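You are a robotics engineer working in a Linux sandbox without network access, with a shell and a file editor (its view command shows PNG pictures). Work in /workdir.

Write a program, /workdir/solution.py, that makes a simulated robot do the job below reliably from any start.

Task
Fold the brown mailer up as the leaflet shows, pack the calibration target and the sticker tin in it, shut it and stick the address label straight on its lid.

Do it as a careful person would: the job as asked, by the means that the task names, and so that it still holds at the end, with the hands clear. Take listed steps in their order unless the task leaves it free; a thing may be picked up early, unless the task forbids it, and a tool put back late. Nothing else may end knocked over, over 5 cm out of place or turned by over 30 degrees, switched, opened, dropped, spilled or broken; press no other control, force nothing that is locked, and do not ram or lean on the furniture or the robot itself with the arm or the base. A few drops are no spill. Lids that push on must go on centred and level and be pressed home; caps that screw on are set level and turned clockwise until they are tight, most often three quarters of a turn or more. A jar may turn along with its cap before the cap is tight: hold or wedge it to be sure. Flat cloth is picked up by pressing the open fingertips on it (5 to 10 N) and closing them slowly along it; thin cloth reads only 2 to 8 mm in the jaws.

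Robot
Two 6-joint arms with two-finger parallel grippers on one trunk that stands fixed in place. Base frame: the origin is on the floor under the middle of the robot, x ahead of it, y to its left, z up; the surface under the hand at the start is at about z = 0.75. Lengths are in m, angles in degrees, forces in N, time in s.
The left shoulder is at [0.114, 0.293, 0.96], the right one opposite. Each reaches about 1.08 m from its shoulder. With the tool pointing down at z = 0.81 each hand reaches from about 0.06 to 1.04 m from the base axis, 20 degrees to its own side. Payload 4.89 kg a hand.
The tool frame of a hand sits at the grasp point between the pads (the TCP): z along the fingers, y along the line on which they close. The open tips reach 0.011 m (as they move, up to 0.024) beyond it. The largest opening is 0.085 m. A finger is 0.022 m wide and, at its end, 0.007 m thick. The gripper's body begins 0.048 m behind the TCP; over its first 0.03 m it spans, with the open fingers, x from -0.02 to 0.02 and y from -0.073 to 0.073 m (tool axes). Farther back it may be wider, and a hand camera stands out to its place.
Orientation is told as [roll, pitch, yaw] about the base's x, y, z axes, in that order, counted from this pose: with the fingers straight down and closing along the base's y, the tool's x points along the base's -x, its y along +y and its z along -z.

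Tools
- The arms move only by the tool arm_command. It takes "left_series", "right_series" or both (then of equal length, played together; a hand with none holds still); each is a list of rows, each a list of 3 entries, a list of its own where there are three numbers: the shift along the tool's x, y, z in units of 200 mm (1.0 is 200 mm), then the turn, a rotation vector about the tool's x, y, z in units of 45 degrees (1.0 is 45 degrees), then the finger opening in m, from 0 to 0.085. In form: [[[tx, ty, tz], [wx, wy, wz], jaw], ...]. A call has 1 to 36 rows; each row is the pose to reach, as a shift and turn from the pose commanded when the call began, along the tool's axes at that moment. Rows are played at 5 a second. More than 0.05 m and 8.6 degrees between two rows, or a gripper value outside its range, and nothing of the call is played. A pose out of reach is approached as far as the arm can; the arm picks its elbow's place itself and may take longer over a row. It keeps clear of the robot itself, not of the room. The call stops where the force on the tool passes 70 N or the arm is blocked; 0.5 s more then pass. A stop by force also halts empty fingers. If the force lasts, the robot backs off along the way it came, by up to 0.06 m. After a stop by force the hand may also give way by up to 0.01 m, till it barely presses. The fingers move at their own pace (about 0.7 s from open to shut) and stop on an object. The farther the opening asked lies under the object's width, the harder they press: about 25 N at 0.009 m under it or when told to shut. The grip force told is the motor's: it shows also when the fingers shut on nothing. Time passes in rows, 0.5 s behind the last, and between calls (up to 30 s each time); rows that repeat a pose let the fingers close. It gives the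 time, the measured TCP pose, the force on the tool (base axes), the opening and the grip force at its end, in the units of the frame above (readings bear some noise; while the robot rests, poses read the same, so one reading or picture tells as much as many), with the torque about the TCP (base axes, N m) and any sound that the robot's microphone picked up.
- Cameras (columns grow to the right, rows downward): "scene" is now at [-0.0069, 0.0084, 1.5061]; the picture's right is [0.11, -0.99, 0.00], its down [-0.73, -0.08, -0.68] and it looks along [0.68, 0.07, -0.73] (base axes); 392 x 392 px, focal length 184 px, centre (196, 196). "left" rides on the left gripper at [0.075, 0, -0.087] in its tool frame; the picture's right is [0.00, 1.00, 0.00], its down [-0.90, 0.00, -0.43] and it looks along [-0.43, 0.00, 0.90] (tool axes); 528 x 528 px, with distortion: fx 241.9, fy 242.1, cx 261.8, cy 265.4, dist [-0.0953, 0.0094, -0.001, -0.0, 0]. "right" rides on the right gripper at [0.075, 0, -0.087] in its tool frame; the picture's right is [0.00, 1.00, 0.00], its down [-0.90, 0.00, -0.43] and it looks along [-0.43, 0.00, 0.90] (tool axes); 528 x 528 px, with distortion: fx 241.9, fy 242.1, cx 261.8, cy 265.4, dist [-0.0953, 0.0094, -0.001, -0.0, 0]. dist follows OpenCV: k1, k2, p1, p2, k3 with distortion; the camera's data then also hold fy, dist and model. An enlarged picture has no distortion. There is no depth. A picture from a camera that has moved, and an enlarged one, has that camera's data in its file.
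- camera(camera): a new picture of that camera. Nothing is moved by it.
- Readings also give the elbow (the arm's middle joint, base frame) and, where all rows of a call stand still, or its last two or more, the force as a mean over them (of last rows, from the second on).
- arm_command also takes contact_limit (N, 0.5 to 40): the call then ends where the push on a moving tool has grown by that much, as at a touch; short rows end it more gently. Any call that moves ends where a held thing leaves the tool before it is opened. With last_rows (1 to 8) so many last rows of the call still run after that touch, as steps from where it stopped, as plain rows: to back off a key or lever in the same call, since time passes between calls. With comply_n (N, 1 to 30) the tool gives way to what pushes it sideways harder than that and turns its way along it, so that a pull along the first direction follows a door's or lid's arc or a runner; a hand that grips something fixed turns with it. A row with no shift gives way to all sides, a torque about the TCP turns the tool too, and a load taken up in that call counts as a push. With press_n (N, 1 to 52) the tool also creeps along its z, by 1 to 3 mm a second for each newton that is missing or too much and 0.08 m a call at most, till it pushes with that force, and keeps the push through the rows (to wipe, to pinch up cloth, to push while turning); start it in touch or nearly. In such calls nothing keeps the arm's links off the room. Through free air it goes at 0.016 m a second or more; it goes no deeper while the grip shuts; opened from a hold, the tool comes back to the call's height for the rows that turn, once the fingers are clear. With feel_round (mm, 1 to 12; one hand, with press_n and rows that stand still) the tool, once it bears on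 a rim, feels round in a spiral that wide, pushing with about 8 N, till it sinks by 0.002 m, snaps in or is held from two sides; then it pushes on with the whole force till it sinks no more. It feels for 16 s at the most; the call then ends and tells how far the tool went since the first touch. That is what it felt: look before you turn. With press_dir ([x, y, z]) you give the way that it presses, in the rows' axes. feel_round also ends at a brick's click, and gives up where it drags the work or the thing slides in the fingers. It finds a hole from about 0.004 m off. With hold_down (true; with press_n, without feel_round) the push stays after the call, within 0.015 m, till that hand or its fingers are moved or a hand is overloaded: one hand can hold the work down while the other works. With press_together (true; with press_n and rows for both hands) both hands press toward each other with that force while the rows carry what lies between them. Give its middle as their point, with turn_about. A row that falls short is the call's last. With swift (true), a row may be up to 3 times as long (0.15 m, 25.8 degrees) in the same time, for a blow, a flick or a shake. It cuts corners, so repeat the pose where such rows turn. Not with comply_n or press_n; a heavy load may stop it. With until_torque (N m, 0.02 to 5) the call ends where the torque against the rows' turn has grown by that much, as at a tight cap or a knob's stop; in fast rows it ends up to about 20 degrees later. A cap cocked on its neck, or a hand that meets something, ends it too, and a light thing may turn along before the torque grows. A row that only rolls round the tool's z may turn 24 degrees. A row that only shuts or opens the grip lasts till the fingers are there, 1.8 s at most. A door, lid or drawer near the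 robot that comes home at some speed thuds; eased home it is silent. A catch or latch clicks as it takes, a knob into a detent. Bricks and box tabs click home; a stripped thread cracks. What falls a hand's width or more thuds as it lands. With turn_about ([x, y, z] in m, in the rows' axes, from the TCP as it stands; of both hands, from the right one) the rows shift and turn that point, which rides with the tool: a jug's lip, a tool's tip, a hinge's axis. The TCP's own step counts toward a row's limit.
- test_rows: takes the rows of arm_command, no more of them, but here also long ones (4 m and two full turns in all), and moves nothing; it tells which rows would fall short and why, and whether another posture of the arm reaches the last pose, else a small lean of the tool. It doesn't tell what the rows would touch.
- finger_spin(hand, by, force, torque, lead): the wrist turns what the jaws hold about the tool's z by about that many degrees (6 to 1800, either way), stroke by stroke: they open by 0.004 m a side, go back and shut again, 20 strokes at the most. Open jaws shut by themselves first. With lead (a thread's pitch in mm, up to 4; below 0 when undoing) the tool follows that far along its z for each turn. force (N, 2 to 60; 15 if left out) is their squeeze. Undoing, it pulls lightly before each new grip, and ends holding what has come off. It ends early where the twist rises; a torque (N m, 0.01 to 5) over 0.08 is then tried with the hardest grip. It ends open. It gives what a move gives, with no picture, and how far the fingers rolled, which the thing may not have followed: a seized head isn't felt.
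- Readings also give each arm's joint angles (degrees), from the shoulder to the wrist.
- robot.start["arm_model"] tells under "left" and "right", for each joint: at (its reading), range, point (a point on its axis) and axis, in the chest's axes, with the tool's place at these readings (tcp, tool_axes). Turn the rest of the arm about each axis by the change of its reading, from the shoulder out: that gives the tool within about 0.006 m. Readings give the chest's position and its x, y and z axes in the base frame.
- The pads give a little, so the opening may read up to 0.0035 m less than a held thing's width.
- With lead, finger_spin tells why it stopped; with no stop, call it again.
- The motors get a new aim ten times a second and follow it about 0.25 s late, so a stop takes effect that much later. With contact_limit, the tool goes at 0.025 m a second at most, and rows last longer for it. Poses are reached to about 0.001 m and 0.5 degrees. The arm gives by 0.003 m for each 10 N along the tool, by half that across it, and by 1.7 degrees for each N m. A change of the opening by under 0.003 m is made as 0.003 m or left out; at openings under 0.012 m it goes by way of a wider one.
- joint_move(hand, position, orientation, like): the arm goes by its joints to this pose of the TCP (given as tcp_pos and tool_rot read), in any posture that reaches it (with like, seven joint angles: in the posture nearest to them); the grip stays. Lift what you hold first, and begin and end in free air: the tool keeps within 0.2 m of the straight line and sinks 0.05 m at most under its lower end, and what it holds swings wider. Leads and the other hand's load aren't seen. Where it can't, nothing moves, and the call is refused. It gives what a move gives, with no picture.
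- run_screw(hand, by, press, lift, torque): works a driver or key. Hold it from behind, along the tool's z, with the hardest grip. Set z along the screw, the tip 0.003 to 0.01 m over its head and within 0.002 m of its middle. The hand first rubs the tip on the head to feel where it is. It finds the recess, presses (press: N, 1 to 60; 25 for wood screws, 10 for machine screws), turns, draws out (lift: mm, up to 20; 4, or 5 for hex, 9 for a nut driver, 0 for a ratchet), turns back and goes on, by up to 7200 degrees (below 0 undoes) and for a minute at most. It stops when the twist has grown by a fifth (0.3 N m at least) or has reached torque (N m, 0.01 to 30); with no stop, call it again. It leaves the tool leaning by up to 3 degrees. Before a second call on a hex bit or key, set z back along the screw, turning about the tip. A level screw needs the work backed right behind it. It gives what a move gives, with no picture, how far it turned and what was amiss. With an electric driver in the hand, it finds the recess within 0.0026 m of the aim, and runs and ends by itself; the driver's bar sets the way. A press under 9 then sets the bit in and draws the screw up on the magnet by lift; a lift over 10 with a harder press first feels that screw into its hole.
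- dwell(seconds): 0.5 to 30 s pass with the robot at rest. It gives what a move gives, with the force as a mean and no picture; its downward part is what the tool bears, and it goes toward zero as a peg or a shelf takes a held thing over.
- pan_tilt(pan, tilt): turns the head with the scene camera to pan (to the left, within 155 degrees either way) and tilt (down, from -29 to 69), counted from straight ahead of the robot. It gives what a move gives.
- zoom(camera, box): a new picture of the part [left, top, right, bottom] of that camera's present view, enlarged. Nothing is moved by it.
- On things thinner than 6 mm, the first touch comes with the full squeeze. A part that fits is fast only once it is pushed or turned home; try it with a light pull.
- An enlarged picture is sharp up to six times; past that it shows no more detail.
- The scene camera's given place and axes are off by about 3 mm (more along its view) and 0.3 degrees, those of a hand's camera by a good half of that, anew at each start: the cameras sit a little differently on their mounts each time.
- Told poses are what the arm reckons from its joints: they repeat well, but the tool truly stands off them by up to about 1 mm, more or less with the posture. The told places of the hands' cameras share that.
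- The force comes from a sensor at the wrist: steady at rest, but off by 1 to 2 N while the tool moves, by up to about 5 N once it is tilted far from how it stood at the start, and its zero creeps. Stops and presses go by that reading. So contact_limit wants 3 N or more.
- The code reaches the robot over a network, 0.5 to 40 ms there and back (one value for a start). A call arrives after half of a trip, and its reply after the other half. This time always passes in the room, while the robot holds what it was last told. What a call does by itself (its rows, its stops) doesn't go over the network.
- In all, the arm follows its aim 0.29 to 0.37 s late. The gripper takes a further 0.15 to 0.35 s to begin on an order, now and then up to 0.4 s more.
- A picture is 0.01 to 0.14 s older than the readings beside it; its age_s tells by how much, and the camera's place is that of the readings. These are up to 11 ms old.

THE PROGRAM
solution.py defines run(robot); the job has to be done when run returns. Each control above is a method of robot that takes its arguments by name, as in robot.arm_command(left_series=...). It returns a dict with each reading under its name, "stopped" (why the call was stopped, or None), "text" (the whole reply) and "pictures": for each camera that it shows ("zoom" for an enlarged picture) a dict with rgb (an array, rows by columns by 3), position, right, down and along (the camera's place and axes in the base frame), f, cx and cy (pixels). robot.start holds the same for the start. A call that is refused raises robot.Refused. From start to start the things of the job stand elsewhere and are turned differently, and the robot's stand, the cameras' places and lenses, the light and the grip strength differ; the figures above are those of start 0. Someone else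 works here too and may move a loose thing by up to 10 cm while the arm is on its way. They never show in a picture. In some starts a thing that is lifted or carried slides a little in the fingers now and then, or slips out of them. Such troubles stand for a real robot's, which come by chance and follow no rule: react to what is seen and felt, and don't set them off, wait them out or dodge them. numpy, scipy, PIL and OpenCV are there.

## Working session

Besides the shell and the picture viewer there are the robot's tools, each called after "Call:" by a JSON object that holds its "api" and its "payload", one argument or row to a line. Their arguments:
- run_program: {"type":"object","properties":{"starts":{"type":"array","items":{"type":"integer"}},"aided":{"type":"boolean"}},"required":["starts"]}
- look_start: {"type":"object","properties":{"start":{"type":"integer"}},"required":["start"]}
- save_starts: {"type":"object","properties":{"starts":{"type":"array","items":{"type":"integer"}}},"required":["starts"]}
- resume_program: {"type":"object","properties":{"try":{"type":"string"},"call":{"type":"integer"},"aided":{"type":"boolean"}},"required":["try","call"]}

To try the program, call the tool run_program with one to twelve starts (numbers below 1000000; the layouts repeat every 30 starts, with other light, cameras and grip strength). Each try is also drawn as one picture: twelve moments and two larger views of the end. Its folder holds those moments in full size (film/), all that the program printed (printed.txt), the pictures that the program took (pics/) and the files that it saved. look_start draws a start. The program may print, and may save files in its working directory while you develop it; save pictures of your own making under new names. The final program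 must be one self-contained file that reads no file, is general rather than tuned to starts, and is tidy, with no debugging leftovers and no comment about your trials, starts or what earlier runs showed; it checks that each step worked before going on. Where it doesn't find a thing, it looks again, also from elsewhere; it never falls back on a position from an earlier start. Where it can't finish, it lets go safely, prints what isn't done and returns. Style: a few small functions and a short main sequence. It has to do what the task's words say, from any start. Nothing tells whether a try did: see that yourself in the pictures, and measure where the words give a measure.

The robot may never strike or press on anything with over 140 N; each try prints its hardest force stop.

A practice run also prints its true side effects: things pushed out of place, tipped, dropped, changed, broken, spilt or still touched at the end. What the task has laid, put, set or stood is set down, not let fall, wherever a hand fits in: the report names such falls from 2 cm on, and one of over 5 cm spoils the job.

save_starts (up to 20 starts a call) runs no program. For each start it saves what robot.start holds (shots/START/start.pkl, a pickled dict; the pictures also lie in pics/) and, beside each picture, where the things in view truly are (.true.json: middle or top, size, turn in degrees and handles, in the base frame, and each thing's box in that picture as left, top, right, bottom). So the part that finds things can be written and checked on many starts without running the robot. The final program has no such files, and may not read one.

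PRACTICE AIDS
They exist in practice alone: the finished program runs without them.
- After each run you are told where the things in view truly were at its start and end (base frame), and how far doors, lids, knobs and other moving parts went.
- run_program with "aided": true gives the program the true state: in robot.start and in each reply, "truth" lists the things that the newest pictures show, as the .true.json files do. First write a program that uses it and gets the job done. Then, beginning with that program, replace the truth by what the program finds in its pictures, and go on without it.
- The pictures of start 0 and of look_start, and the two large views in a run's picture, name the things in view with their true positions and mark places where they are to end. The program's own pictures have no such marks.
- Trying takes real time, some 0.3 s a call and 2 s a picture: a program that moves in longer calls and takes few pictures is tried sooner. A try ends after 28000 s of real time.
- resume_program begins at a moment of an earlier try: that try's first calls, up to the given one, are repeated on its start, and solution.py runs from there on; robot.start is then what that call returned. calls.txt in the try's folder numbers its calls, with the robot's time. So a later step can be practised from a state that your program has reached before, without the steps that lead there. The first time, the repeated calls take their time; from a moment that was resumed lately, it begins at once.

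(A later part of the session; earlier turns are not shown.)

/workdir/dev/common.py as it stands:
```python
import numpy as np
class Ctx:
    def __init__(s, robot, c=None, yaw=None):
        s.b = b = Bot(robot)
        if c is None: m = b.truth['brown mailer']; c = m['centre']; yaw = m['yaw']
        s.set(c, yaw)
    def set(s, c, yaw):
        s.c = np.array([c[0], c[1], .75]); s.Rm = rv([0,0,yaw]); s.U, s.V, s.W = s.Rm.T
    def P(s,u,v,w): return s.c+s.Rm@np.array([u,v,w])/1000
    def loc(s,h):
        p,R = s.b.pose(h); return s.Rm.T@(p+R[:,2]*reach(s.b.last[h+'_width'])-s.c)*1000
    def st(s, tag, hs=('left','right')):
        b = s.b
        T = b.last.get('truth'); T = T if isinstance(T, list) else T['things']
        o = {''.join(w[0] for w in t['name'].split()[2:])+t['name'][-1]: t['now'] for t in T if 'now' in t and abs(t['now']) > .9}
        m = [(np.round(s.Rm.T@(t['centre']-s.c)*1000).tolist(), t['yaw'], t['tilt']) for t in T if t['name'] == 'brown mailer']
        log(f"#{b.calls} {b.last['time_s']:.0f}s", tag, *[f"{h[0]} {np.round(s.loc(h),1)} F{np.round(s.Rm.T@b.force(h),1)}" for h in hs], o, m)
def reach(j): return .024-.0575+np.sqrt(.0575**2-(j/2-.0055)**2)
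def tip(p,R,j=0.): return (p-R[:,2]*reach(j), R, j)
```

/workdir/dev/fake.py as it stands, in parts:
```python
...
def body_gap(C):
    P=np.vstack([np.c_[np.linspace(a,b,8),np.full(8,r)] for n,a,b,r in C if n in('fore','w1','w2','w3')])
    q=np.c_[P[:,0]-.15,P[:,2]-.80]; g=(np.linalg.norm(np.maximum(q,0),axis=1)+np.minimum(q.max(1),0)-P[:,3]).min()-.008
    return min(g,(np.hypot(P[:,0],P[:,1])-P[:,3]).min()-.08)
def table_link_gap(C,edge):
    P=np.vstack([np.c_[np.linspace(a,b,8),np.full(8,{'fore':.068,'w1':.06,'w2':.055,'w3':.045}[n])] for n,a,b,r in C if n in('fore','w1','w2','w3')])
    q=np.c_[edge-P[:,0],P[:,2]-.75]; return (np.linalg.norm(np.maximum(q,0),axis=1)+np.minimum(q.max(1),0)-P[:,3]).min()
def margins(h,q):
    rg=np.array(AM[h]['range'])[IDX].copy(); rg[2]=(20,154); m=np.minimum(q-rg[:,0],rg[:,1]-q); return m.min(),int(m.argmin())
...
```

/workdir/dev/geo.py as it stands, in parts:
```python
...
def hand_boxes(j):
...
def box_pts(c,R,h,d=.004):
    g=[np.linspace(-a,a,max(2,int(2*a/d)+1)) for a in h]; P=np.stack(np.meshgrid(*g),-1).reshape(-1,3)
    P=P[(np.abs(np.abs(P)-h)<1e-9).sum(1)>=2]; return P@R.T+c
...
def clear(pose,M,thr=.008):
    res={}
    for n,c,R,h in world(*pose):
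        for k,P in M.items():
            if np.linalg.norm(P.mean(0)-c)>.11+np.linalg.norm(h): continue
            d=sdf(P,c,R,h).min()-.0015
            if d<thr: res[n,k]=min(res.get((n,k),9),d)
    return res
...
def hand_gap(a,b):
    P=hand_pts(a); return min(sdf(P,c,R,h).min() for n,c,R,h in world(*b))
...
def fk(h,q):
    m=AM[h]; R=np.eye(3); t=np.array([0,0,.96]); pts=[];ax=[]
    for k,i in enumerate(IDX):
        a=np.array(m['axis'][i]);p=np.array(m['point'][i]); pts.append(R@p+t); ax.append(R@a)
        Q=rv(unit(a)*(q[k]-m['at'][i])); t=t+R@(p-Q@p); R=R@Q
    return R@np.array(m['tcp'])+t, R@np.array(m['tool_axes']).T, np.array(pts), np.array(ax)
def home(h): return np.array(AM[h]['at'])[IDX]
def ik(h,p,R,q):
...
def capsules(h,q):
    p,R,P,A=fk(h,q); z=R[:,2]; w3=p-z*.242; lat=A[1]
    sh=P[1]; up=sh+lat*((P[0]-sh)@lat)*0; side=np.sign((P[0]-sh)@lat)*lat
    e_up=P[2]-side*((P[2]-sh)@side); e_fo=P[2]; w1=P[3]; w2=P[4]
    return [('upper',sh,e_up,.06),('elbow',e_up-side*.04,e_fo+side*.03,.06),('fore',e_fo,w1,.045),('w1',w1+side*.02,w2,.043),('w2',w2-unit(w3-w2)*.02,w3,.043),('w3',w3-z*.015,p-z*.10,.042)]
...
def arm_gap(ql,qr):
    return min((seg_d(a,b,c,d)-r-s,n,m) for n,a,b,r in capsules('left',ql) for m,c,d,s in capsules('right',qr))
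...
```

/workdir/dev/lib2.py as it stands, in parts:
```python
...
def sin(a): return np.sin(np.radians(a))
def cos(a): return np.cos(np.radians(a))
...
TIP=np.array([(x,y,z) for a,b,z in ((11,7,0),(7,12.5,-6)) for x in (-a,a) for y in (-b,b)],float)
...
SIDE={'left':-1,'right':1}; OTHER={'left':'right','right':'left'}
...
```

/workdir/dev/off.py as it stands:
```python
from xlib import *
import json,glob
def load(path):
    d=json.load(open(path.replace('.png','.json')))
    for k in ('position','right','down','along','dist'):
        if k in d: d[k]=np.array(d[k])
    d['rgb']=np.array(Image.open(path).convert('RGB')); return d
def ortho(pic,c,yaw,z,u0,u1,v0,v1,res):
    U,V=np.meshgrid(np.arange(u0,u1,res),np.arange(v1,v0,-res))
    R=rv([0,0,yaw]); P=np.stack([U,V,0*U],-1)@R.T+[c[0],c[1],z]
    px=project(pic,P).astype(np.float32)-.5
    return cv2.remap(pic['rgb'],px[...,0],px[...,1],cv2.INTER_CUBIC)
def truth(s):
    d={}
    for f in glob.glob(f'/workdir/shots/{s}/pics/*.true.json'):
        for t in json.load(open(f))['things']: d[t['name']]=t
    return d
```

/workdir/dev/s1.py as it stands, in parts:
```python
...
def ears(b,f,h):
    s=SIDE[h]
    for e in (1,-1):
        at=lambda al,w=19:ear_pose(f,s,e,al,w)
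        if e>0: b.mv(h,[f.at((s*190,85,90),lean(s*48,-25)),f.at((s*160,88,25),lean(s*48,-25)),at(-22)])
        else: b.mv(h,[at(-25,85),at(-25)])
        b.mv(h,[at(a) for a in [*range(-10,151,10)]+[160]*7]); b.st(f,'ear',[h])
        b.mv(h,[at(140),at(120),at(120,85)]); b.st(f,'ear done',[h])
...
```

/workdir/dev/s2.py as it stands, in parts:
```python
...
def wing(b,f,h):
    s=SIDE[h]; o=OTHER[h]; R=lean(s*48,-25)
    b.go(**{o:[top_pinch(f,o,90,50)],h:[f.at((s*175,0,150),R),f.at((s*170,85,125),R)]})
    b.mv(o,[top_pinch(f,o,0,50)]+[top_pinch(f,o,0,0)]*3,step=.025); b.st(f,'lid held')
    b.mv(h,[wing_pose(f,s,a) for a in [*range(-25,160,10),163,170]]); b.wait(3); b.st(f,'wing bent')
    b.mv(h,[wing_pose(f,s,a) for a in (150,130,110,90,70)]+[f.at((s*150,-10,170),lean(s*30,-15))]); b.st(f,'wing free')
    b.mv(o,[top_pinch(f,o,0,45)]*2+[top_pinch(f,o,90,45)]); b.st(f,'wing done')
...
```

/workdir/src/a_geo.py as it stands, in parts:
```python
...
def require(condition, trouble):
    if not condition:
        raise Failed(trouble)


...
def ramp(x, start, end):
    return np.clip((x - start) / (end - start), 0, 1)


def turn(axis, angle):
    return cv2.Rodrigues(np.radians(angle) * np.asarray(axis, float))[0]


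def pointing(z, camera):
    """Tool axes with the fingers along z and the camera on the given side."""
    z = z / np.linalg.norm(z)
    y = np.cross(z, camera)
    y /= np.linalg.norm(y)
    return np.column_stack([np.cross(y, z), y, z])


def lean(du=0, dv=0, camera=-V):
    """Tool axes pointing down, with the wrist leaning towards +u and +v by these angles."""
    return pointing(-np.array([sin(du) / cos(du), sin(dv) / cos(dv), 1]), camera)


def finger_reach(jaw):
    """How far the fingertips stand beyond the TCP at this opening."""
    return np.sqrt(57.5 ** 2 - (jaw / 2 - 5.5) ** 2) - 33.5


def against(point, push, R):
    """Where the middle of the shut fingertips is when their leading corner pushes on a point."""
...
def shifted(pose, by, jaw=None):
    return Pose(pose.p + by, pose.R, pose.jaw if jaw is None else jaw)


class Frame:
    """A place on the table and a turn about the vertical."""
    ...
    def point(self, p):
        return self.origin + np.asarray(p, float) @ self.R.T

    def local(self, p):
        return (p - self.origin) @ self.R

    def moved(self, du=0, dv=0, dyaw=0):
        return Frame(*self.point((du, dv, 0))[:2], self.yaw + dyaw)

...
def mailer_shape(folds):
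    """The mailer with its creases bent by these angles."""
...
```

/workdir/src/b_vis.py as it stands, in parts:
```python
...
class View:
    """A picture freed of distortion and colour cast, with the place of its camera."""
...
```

View /tmp/a.png

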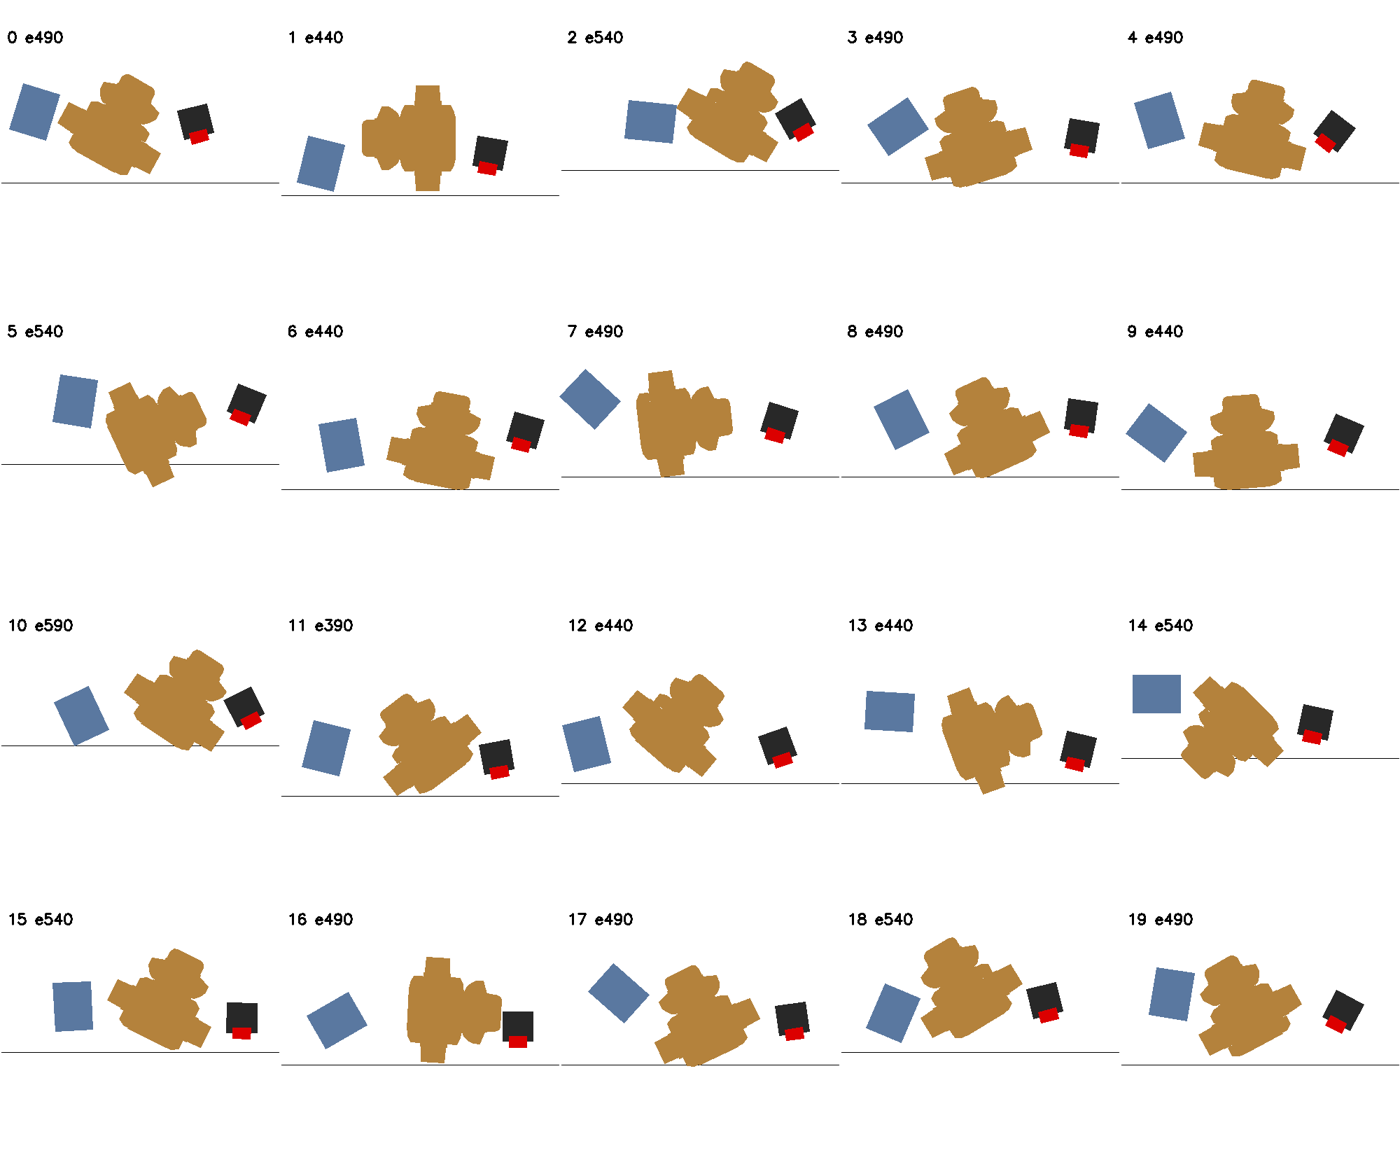

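```bash
cd /workdir/src
cat > c_arms.py <<'E'
# ---------------------------------------------------------------- the robot

class Arms:
    """Moves the hands through poses of the base frame and keeps the latest readings."""

    def __init__(self, robot):
        self.robot, self.state, self.clicks = robot, dict(robot.start), 0
        self.aim = {hand: self.pose(hand) for hand in SIDE}
        self.mounts = {hand: np.zeros(6) for hand in SIDE}

    def note(self, reply):
        self.state.update(reply)
        self.clicks += 'click' in reply['text']
        return reply

    def pose(self, hand):
        R = Rotation.from_euler('xyz', self.state[f'{hand}_tool_rot'], degrees=True).as_matrix() @ DOWN
        jaw = np.clip(self.state[f'{hand}_width'] * 1000, 0, 85)
        return Pose(np.array(self.state[f'{hand}_tcp_pos']) * 1000, R, jaw)

    def tip(self, hand):
        pose = self.pose(hand)
        return pose.p + pose.R[:, 2] * finger_reach(pose.jaw)

    def force(self, hand):
        return np.array(self.state[f'{hand}_wrist_force'])

    def wait(self, seconds):
        self.note(self.robot.dwell(seconds=seconds))

    def resync(self, hand):
        self.aim[hand] = self.pose(hand)._replace(jaw=self.aim[hand].jaw)

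    def look(self, *hands):
        """Let these hands, which must be in free air, come to rest and take their pictures."""
        self.wait(0.5)
        for hand in hands:
            self.resync(hand)
        return [View(hand, self.robot.camera(camera=hand)['pictures'][hand], self.mounts[hand],
                     [self.pose(h) for h in SIDE]) for hand in hands]

    def rows(self, hand, way, step):
        rows, last = [], self.aim[hand]
        for pose in way:
            spin = Rotation.from_matrix(last.R.T @ pose.R).as_rotvec(degrees=True)
            count = max(1, int(np.ceil(max(np.linalg.norm(pose.p - last.p) / step, np.linalg.norm(spin) / 8) - 1e-6)))
            rows += [Pose(last.p + (pose.p - last.p) * t, last.R @ turn(spin, t), pose.jaw)
                     for t in np.arange(1, count + 1) / count]
            last = pose
        return rows

    def play(self, rows, **options):
        """Play up to 36 rows; return how many are done with and whether a touch ended them."""
        for hand, poses in rows.items():
            p, R, _ = self.aim[hand]
            options[f'{hand}_series'] = [[((pose.p - p) @ R / 200).tolist(),
                                          (Rotation.from_matrix(R.T @ pose.R).as_rotvec(degrees=True) / 45).tolist(),
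                                          float(pose.jaw) / 1000] for pose in poses]
        reply = self.note(self.robot.arm_command(**options))
        stop = reply['stopped'] or ('a pose is out of reach' if 'out of reach' in reply['text'] else '')
        for hand, poses in rows.items():
            self.aim[hand] = poses[-1]
            if stop:
                self.resync(hand)
        if 'held thing' in stop:
            return max(int(reply['text'].split('stopped in row ')[1].split()[0]) - 1, 0), False
        require(not stop or 'contact_limit' in options and 'blocked' not in stop, f'the arm was stopped: {stop}')
        return len(poses), bool(stop)

    def go(self, ways, step=40, **options):
        """Take each hand through its poses; return whether a touch ended the move."""
        rows = {hand: self.rows(hand, way, step) for hand, way in ways.items()}
        count, done, touched = max(map(len, rows.values())), 0, False
        rows = {hand: poses + poses[-1:] * (count - len(poses)) for hand, poses in rows.items()}
        while done < count and not touched:
            played, touched = self.play({hand: poses[done:done + 36] for hand, poses in rows.items()}, **options)
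            done += played
        return touched

    def move(self, hand, *way, **options):
        return self.go({hand: way}, **options)

    def hold_down(self, hand, f, u, v, R, force):
        """Pin the card lying here to the table with the shut fingertips."""
        w = 3 - (TIP @ R.T)[:, 2].min()
        self.move(hand, f.pose((u, v, w + 30), R), f.pose((u, v, w + 3), R))
        self.move(hand, f.pose((u, v, w - 8), R), step=4, contact_limit=6)
        aim = self.aim[hand]
        z = aim.R[:, 2]
        self.move(hand, *[shifted(aim, -0.2 * force * z[2] * z * (1, 1, 0))] * 5,
                  press_n=force, hold_down=True, press_dir=(-aim.R[2]).tolist())
        give = aim.R @ ((0.15, 0.15, 0.3) * (self.force(hand) @ aim.R))
        self.aim[hand] = aim._replace(p=self.pose(hand).p - give)
        require(self.force(hand)[2] > force / 2, 'the hand does not pin the card')


E
cat > d_fold.py <<'E'
# ---------------------------------------------------------------- folding the tray

def wall_push(f, R, crease, outward, angle, r):
    """Fingertips behind a wall that stands at this angle, r from its crease."""
    along, push = outward * cos(angle) + W * sin(angle), W * cos(angle) - outward * sin(angle)
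    return f.pose(against(crease + along * r - 1.5 * push, push, R), R)


def raise_front_wall(arms, f):
    """Lift the overhanging front wall from below and overbend it, since it springs back."""
    R = lean(20, -35)

    def at(angle, r=43):
        return wall_push(f, R, np.array([25, -51.5, 1.5]), -V, angle, r)

    arms.go({'left': [f.pose((15, 28, 90), lean(0, 25))],
             'right': [f.pose((25, -135, 60), R), f.pose((25, -122, -20), R)]})
    arms.hold_down('left', f, 15, 28, lean(0, 25), 25)
    arms.move('right', *[at(a, 43 + 11 * ramp(a, 0, 130)) for a in range(-24, 133, 6)],
              *[shifted(at(132, 54), -W * d) for d in (5, 10, 14, 17, 19)])
    arms.wait(8)
    arms.move('right', *map(at, (135, 120, 100, 80, 65)), f.pose((45, -85, 90), R))


def crease_back_wall(arms, f):
    """Pin the back wall and tip the base up by the front wall, so that the back wall lifts off the table."""
    R = lean(-25, 25, -U)

    def grip(tip=0, r=32, jaw=0):
        angle = tip + 80 - 40 * ramp(tip, 0, 60)
        along = W * sin(angle) - V * cos(angle)
        crease = np.array([45, 51.5 - 103 * cos(tip), 1.5 + 103 * sin(tip)])
        return f.pose(crease + along * r, pointing(-along * cos(20) - U * sin(20), U), jaw)

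    arms.go({'left': [f.pose((15, 35, 40), lean(0, 25)), f.pose((-45, 96, 60), R)], 'right': [grip(0, 85, 40)]})
    arms.move('right', grip(jaw=40), grip(), grip(), step=20)
    require(1.5 < arms.pose('right').jaw < 5, 'the front wall does not stand')
    arms.hold_down('left', f, -45, 96, R, 15)
    arms.move('right', *map(grip, [*range(5, 86, 5), *[85] * 8, *range(80, 44, -5)]))
    arms.move('left', f.pose((-60, 110, 40), R), f.pose((-190, 190, 100), lean(-45, 0, -U)))
    arms.move('right', *map(grip, range(40, -1, -5)))
    arms.move('right', grip(jaw=40), grip(0, 85, 40))


def raise_back_wall(arms, f):
    """Lift the back wall by its lid, then overbend it."""
    def at(angle, r):
        k = ramp(angle, 50, 120)
        return wall_push(f, lean(20 * k - 45, 20 * k, -U), np.array([35 * k - 55, 51.5, 1.5]), V, angle, r)

    R, aside = lean(25, 0, U), lean(-45, 0, -U)
    arms.go({'left': [f.pose((-150, 222, 60), aside), at(17, 180)], 'right': [f.pose((150, -20, 100), R)]})
    arms.hold_down('right', f, 160, 5, R, 25)
    arms.move('left', *[at(a, 180) for a in range(24, 123, 6)])
    arms.move('left', at(125, 150), at(127, 110), at(128, 75), at(131, 50), step=20)
    arms.move('left', *[at(a, 33 / cos(180 - a)) for a in (136, 141, 146, 151, 156, 160)])
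    arms.wait(8)
    arms.move('left', at(138, 46), at(126, 60), at(122, 120), *[at(a, 180) for a in (115, 105, 97, 89, 81, 73)],
              f.pose((-190, 150, 160), aside))
    arms.move('right', f.pose((160, 5, 40), R), f.pose((150, -50, 100), R))


def wall_pinch(f, hand, w, jaw, v=-51.5):
    s = SIDE[hand]
    return f.pose((s * (50 + 0.27 * (w - 25)), v, w), lean(s * 15, 0, s * U), jaw)


def take_wall(arms, f, hand):
    """Hold the mailer by its front wall, which also sets that wall upright."""
    arms.move(hand, wall_pinch(f, hand, 95, 50, -58))
    arms.move(hand, wall_pinch(f, hand, 25, 50, -58), wall_pinch(f, hand, 25, 50),
              *[wall_pinch(f, hand, 25, 0)] * 3, step=25)
    require(1.5 < arms.pose(hand).jaw < 5, 'the front wall is not in the fingers')


def leave_wall(arms, f, hand):
    arms.move(hand, *[wall_pinch(f, hand, 25, 45)] * 2, wall_pinch(f, hand, 25, 45, -56),
              wall_pinch(f, hand, 100, 45, -56))


def flap_push(f, R, s, end, crease, angle):
    """Fingertips behind an upright flap on side s that is bent in by this angle from the front (-1) or back (1)."""
    along, push = s * U * cos(angle) - end * V * sin(angle), -s * U * sin(angle) - end * V * cos(angle)
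    tip = against(np.array(crease) + along * (38 - 4 * ramp(angle, 40, 110)) - 1.5 * push, push, R)
    return f.pose((*tip[:2], crease[2]), R)


def fold_ears(arms, f, hand):
    s = SIDE[hand]

    def at(end, angle, w=19):
        tilt = s * (1 - ramp(angle, 40, 110))
        return flap_push(f, lean(48 * tilt, -25) if end > 0 else lean(25 * tilt), s, end, (85 * s, 55 * end, w), angle)

    R = lean(s * 48, -25)
    for end, way_in in ((1, [f.pose((s * 190, 85, 90), R), f.pose((s * 160, 88, 25), R), at(1, -22)]),
                        (-1, [at(-1, -25, 85), at(-1, -25)])):
        arms.move(hand, *way_in, *[at(end, a) for a in [*range(-10, 151, 10), *[160] * 9, 140, 120]], at(end, 120, 85))


def right_back_wall(arms, f, hand):
    """Push the back wall upright, so that its ears lie low enough for the side walls to close over them."""
    s = SIDE[hand]
    R = lean(s * 45, 20, s * U)
    arms.move(hand, f.pose((s * 185, 30, 130), lean(s * 30)),
              *[f.pose((s * u, v, 120), R) for u, v in ((165, 125), (105, 125), (105, 80))])
    arms.move(hand, *[f.pose((s * 105, 52, 120), R)] * 3, step=10)
    arms.move(hand, f.pose((s * 105, 75, 120), R), f.pose((s * 175, 85, 125), R),
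              f.pose((s * 185, 20, 120), lean(s * 30, -20)))


def raise_side_wall(arms, f, hand):
    """Get under the overhanging corner of the side flap, lift it and push its inner part over the ears."""
    s = SIDE[hand]
    R = lean(s * 42, -8)

    def lift(angle):
        r = 113 - 18 * ramp(angle, 0, 85)
        return f.pose((s * (88.3 + r * cos(angle) + 12 * sin(angle)), 40 * ramp(angle, 20, 80) - 45,
                       1.5 + r * sin(angle) - 12 * cos(angle)), R)

    def over(u, w, tilt):
        tip = against((s * u, -5, w), -0.8 * s * U - 0.6 * W, lean(s * tilt, -8))
        return f.pose((tip[0], -5, tip[2]), lean(s * tilt, -8))

    arms.move(hand, f.pose((s * 205, -45, 110), R), f.pose((s * 230, -50, 20), R))
    arms.move(hand, f.pose((s * 230, -47, -20), R), f.pose((s * 203, -45, -20), R), step=20)
    arms.move(hand, *map(lift, [*range(0, 31, 5), *range(36, 91, 6)]))
    arms.move(hand, *[over(*a) for a in ((84, 92, 30), (74, 89, 18), (65, 82, 8), (58, 73, 0), (55, 66, 0))], step=8)


def lock_side_wall(arms, f, hand):
    """Roll the inner wall down between the open fingers, squeeze it to the outer one and press its tab home."""
    s, R = SIDE[hand], lean(0, -8)

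    def jaws(inner, outer, w, jaw=None):
        return f.pose((s * (inner + outer) / 2, -5, w), R, outer - inner if jaw is None else jaw)

    arms.move(hand, *[jaws(56, outer, 66) for outer in (66, 76, 86, 98, 98)])
    arms.move(hand, *[jaws(*a) for a in ((56, 98, 54), (56, 95, 43), (57, 93, 33), (58, 92, 24), (59, 91, 16))], step=5)
    for inner, w in ((63, 17), (68, 19), (73, 21), (77, 23)):
        arms.move(hand, *[jaws(inner, 90.5, w)] * 2)
    arms.move(hand, *[jaws(80, 89.8, 23, 0)] * 2)
    arms.move(hand, jaws(80, 89.8, 19, 0), step=1)
    arms.move(hand, *[jaws(70, 100, 19)] * 2)
    arms.move(hand, jaws(70, 100, 75), f.pose((s * 84, 0, 75), R), f.pose((s * 84, 0, 67), R))
    arms.move(hand, f.pose((s * 84, 0, 55), R), step=3, contact_limit=10)
    arms.move(hand, f.pose((s * 84, 0, 100), R))


E
cat > e_pack.py <<'E'
# ---------------------------------------------------------------- shutting the lid

def fold_wing(arms, f, hand):
    """One hand holds the lid's top while the other overbends a wing."""
    s, holder = SIDE[hand], OTHER[hand]

    def pinch(back, jaw):
        return f.pose((-s * (45 + back * sin(25)), 51.5, 145 + back * cos(25)), lean(-s * 25, 0, -s * U), jaw)

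    def at(angle):
        return flap_push(f, lean(s * (48 - 36 * ramp(angle, 40, 110)), -25), s, 1, (76.8 * s, 51.5, 118), angle)

    R = lean(s * 48, -25)
    arms.go({holder: [pinch(90, 50)], hand: [f.pose((s * 175, 0, 150), R), f.pose((s * 170, 85, 125), R)]})
    arms.move(holder, pinch(0, 50), *[pinch(0, 0)] * 3, step=25)
    require(1.5 < arms.pose(holder).jaw < 5, 'the lid is not in the fingers')
    arms.move(hand, *map(at, [*range(-25, 160, 10), 163, 170]))
    arms.wait(3)
    arms.move(hand, *map(at, (150, 130, 110, 90, 70)), f.pose((s * 150, -10, 170), lean(s * 30, -15)))
    arms.move(holder, *[pinch(0, 45)] * 2, pinch(90, 45))


def tuck_axes(lid, tuck):
    """The tuck flap's crease, its direction and the way it is pushed in, at these folds."""
    angle = lid + tuck
    return (np.array([0, 51.5 - 99.8 * sin(lid), 59.5 + 99.8 * cos(lid)]),
            W * cos(angle) - V * sin(angle), -V * cos(angle) - W * sin(angle))


def backstop(f, v=53.5, w=42):
    R = lean(-55, 38)
    return f.pose(against((0, v, w), -V, R), R)


def crease_tuck(arms, f):
    """The left hand stands behind the mailer, where it stays, while the right one bends the tuck flap."""
    def grip(tuck, jaw=0, back=0):
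        crease, along, _ = tuck_axes(0, tuck)
        z = -along * cos(30) - U * sin(30)
        return f.pose(crease + 15 * U + 22 * along - z * back, pointing(z, U), jaw)

    arms.go({'right': [grip(0, 50, 70)],
             'left': [f.pose((-170, 40, 170), lean(-30, 10)), f.pose((-120, 100, 110), lean(-50, 25)), backstop(f, 75, 50)]})
    arms.go({'right': [grip(0, 50), *[grip(0)] * 3], 'left': [backstop(f)]}, step=25)
    require(1.5 < arms.pose('right').jaw < 5, 'the tuck flap is not in the fingers')
    arms.move('right', *map(grip, range(7, 85, 7)))
    arms.wait(4)
    arms.move('right', grip(75), grip(65), *[grip(60, 30)] * 2, grip(60, 30, 50))


def close_lid(arms, f):
    """One finger on the tuck flap and one on the lid steer the flap in behind the front wall."""
    jaw = 40

    def straddle(lid, tuck, rise=0):
        crease, along, push = tuck_axes(lid, tuck)
        finger = 28 * along - 1.5 * push
        tilt = max(0, lid - np.degrees(np.arccos((1.5 - finger @ (V * cos(lid) + W * sin(lid))) / jaw)))
        return f.pose(crease + finger + (V * cos(tilt) + W * sin(tilt)) * jaw / 2 + W * rise, lean(0, -tilt, U), jaw)

    def press(lid):
        finger = np.array([0, 51.5, 59.5]) + 80 * (W * cos(lid) - V * sin(lid)) + 1.5 * (V * cos(lid) + W * sin(lid))
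        return f.pose(finger - (V * cos(12) + W * sin(12)) * jaw / 2, lean(0, -12, U), jaw)

    arms.move('right', f.pose((30, -20, 235), lean(20, -35, U), jaw), straddle(0, 42, 30), straddle(0, 42))
    arms.move('right', *[straddle(*a) for a in ((2, 60), (5, 75), (10, 87), (18, 94), (26, 99), (34, 105), (42, 111),
                                                (49, 117), (54, 120), (58, 121), (62, 120), (66, 115), (69, 109))], step=10)
    arms.move('right', *map(press, (71, 74, 77, 80, 83, 86, 88, 90)))
    arms.move('right', press(96), step=2, contact_limit=10)
    arms.wait(4)
    arms.move('right', press(80), press(60), step=10)
    arms.move('left', backstop(f, 80, 50), f.pose((-150, 100, 130), lean(-40, 20)))


E
cat > ../dev/sweep.py <<'E'
"""offline replay of src steps"""
import sys,pickle,glob,numpy as np
sys.path.insert(0,'/workdir/dev')
import geo, fake as FK
G={}
def load(names=None):
    for f in sorted(glob.glob('/workdir/src/[a-z]_*.py')): exec(open(f).read(),G)
    G['require']=lambda *a:None
    globals().update({k:v for k,v in G.items() if not k.startswith('__')})
load()
LAY=pickle.load(open('/workdir/dev/layouts.pkl','rb'))
def m(p): return (p.p/1000,p.R,p.jaw/1000)
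def rect_gap(P,f,l,w,h):
    q=np.abs(f.local(P)-[0,0,h/2])-[l/2,w/2,h/2]; return (np.linalg.norm(np.maximum(q,0),axis=1)+np.minimum(q.max(1),0))
_HP={}
def hand_pts(pose):
    j=int(round(pose.jaw/5)*5)
    if j not in _HP: _HP[j]=np.vstack([geo.box_pts(c,R,h,.012) for n,c,R,h in geo.hand_boxes(j/1000)])*1000
    return _HP[j]@pose.R.T+pose.p
RAD={'fore':68,'w1':60,'w2':55,'w3':45}
class Dry(Arms):
    lim={'reach':-.5,'joint':3,'body':5,'arms':30,'hands':7,'table':12,'feeder':10,'board':4,'mailer':4}
    def __init__(s,edge=490,feeder=None,board=None,start=4):
        st=pickle.load(open(f'/workdir/shots/{start}/start.pkl','rb'))
        s.q={h:np.array(st[h+'_joint angles'])[geo.IDX] for h in SIDE}; s.aim={h:Pose(FK.fk(h,s.q[h])[0]*1000,FK.fk(h,s.q[h])[1],85) for h in SIDE}
        s.edge,s.feeder,s.board=edge,feeder,board; s.worst={}; s.out=[]; s.time=0; s.clicks=0; s.low=[]; s.box=None; s.hits={}
    def keep(s,k,v,info=''):
        if k not in s.worst or v<s.worst[k][0]: s.worst[k]=(v,info)
    def pose(s,h): return s.aim[h]
    def force(s,h): return np.zeros(3)
    def wait(s,t): s.time+=t
    def look(s,*h): s.time+=.8; return []
    def play(s,rows,**o):
        n=len(next(iter(rows.values()))); s.time+=.5+.2*n
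        for i in range(n):
            for h,path in rows.items():
                po=s.aim[h]=path[i]
                if i%2 and i<n-1: continue
                q,e,_=geo.ik(h,po.p/1000,po.R,s.q[h]); s.keep('reach',-e*1000,h[0])
                if e<.002: s.q[h]=q
                v,k=FK.margins(h,q); s.keep('joint',v,h[0]+str(k)); C=geo.capsules(h,q); s.keep('body',FK.body_gap(C)*1000,h[0])
                s.keep('table',FK.table_link_gap(C,s.edge/1000)*1000,h[0]); P=hand_pts(po); s.low.append(P[P[:,2]<TABLE+90])
                far=P[(P-po.p)@po.R[:,2]<-10]; qq=np.c_[s.edge-far[:,0],far[:,2]-TABLE]; s.keep('table',(np.linalg.norm(np.maximum(qq,0),axis=1)+np.minimum(qq.max(1),0)).min()+6,h[0]+' hand')
                if s.feeder:
                    s.keep('feeder',min(rect_gap(P,s.feeder,120,118,75).min(),rect_gap(P,s.feeder.moved(0,-61),70,44,1).min() if 0 else 999),h[0])
                    if getattr(s,'label_there',True): s.keep('feeder',rect_gap(P-[0,0,75],s.feeder.moved(0,-61),70,44,1).min(),h[0]+' label')
                    for nm,a,b,r in C:
                        if nm in RAD: s.keep('feeder',rect_gap(np.linspace(a,b,8)*1000,s.feeder.moved(0,-12),120,142,75).min()-RAD[nm],h[0]+nm)
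                if s.board: s.keep('board',min(rect_gap(P,s.board,150,190,8).min(),rect_gap(P,s.board,100,150,25).min()),h[0])
                if s.box:
                    f,folds=s.box; M=getattr(s,'_M',None)
                    if M is None or M[0] is not s.box: M=s._M=(s.box,{nm:panel_pts(nm,f,folds) for nm in PANELS})
                    for (part,pan),d in geo.clear(m(po),M[1],.004).items():
                        if not part.startswith(('pad','tongue')): s.hits[h[0]+':'+part+'/'+pan]=min(s.hits.get(h[0]+':'+part+'/'+pan,9),d*1000)
            if i%3==0 or i==n-1:
                g=geo.arm_gap(s.q['left'],s.q['right']); s.keep('arms',g[0]*1000,g[1]+'/'+g[2])
                if np.linalg.norm(s.aim['left'].p-s.aim['right'].p)<220 and (i%6==0 or i==n-1): s.keep('hands',1000*geo.hand_gap(*[m(s.aim[h]) for h in SIDE]))
        return n,False
    def mark(s,tag):
        bad=' '.join(f'{k}={v:.0f}({i})' for k,(v,i) in s.worst.items() if v<s.lim[k])+''.join(f' {k}={v:.0f}' for k,v in s.hits.items())
        if bad: s.out.append(f'{tag}: {bad}')
        s.worst={}; s.hits={}
_PP={}
def panel_pts(nm,f,folds):
    so=dict(zip(PANELS,mailer_shape(folds)))[nm]; k=len(so)//2; mid=(so[:k]+so[k:])/2
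    if nm not in _PP:
        flat=PANELS[nm][3][:k,:2]; P=[p for a,b in zip(flat,np.roll(flat,-1,0)) for p in np.linspace(a,b,int(np.linalg.norm(b-a)/3)+2)]
        lo,hi=flat.min(0),flat.max(0); P+=[(u,v) for u in np.arange(lo[0],hi[0],5) for v in np.arange(lo[1],hi[1],5) if cv2.pointPolygonTest(flat.astype(np.float32),(float(u),float(v)),False)>0]
        _PP[nm]=np.c_[np.array(P),np.ones(len(P))]@np.linalg.pinv(np.c_[flat,np.ones(k)])
    return f.point(_PP[nm]@mid)/1000
E
cat > /tmp/t.py <<'E'
from sweep import *
def job(edge,y):
    a=Dry(edge); f=Frame(edge+24,y,-90); L=lambda h,g=f:g.pose((SIDE[h]*130,30,230),lean())
    a.go({h:[L(h)] for h in SIDE}); a.mark('look')
    raise_front_wall(a,f); a.mark('front'); crease_back_wall(a,f); a.mark('crease'); raise_back_wall(a,f); a.mark('back')
    take_wall(a,f,'right'); fold_ears(a,f,'left'); a.mark('earsL'); a.move('left',L('left')); leave_wall(a,f,'right'); a.move('right',L('right')); take_wall(a,f,'left'); fold_ears(a,f,'right'); a.mark('earsR')
    right_back_wall(a,f,'right'); a.mark('nudge'); raise_side_wall(a,f,'right'); a.mark('sideR'); lock_side_wall(a,f,'right'); a.mark('lockR'); take_wall(a,f,'right'); leave_wall(a,f,'left'); a.mark('swap')
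    raise_side_wall(a,f,'left'); a.mark('sideL'); lock_side_wall(a,f,'left'); a.mark('lockL'); low=f.local(np.vstack(a.low))
    g=f.moved(0,51); a.move('left',L('left',g)); a.move('right',wall_pinch(g,'right',25,0)); leave_wall(a,g,'right'); a.move('right',L('right',g)); a.mark('slide')
    fold_wing(a,g,'right'); a.mark('wingR'); fold_wing(a,g,'left'); a.mark('wingL'); crease_tuck(a,g); a.mark('tuck'); close_lid(a,g); a.mark('close')
    print(edge,y,round(a.time),a.out,flush=True); return low
for edge in (340,390,440,590,640):
    for y in (-40,50,140): low=job(edge,y)
for h in (32,85):
    P=low[low[:,2]<h]; print(h,[(v,int(P[P[:,1]>v][:,0].min()),int(P[P[:,1]>v][:,0].max())) for v in range(-30,200,20) if (P[:,1]>v).any()])
E
cd /workdir/dev; time PYTHONPATH=. python3 /tmp/t.py
```

```text
Traceback (most recent call last):
  File "/tmp/t.py", line 1, in <module>
    from sweep import *
  File "/workdir/dev/sweep.py", line 4, in <module>
    import geo, fake as FK
  File "/workdir/dev/geo.py", line 2, in <module>
    from off import *
  File "/workdir/dev/off.py", line 1, in <module>
    from xlib import *
  File "/workdir/dev/xlib.py", line 1, in <module>
    import numpy as np, cv2, time, pickle
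ModuleNotFoundError: No module named 'cv2'

real	0m0.234s
user	0m0.255s
sys	0m0.028s
```

```bash
cd /workdir/dev; echo $PYTHONPATH; sed -i '1i import sys; sys.path.insert(0,"/workdir/dev")' /tmp/t.py; time python3 /tmp/t.py
```

```text
340 -40 260 ['front: joint=-4(r2) body=-14(r)', 'crease: joint=-6(r2)', 'back: joint=2(r2)', 'earsL: joint=2(l2)', 'earsR: joint=-6(r2)', 'nudge: joint=-4(r2)', 'sideR: joint=-13(r2)', 'sideL: joint=-14(l2)', 'wingR: joint=-1(r2)', 'wingL: joint=-1(l2)', 'tuck: joint=-7(r3)', 'close: joint=1(r2)']
340 50 260 ['front: body=-29(r)', 'earsL: joint=-7(l2)', 'earsR: joint=2(r2)', 'nudge: joint=0(r2)', 'sideR: joint=-13(r2)', 'sideL: joint=-13(l2)', 'wingR: joint=-0(r2)', 'wingL: joint=-0(l2)']
340 140 259 ['front: body=-58(r)', 'crease: body=-4(r)', 'earsL: joint=-12(l2)', 'earsR: joint=-2(l2)', 'sideR: joint=-7(r2)', 'swap: joint=-1(l2)', 'sideL: joint=-8(l2)', 'wingL: joint=-0(l2)']
390 -40 260 ['front: joint=-2(r2)', 'crease: joint=-2(r2)', 'earsR: joint=1(r2)', 'nudge: joint=3(r2)', 'sideR: joint=-5(r2)', 'sideL: joint=-5(l2)', 'tuck: joint=-1(r3)']
390 50 259 ['earsL: joint=-0(l2)', 'sideR: joint=-5(r2)', 'sideL: joint=-5(l2)']
390 140 259 ['front: body=-20(r)', 'earsL: joint=-4(l2)', 'sideR: joint=0(r2)', 'sideL: joint=-1(l2)']
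440 -40 260 ['front: joint=1(r2) body=5(r)', 'crease: joint=2(r2)', 'sideR: joint=3(r2)', 'sideL: joint=2(l2)']
440 50 259 ['sideR: joint=3(r2)', 'sideL: joint=3(l2)']
440 140 259 []
590 -40 259 []
590 50 259 []
590 140 259 []
640 -40 259 []
640 50 259 []
640 140 259 ['crease: reach=-14(r) joint=-30(r2)', 'close: reach=-21(r) joint=-17(r2)']
32 [(-30, -248, 266), (-10, -248, 266), (10, -248, 266), (30, -248, 266), (50, -248, 266), (70, -235, 187), (90, -151, 175), (110, -79, -40), (130, -79, -50), (150, -79, -78)]
85 [(-30, -344, 344), (-10, -337, 337), (10, -288, 300), (30, -288, 280), (50, -288, 280), (70, -286, 276), (90, -276, 211), (110, -276, 30), (130, -276, -46), (150, -276, -48), (170, -276, -48), (190, -276, -48)]
real	0m50.839s
user	0m50.708s
sys	0m0.140s
```

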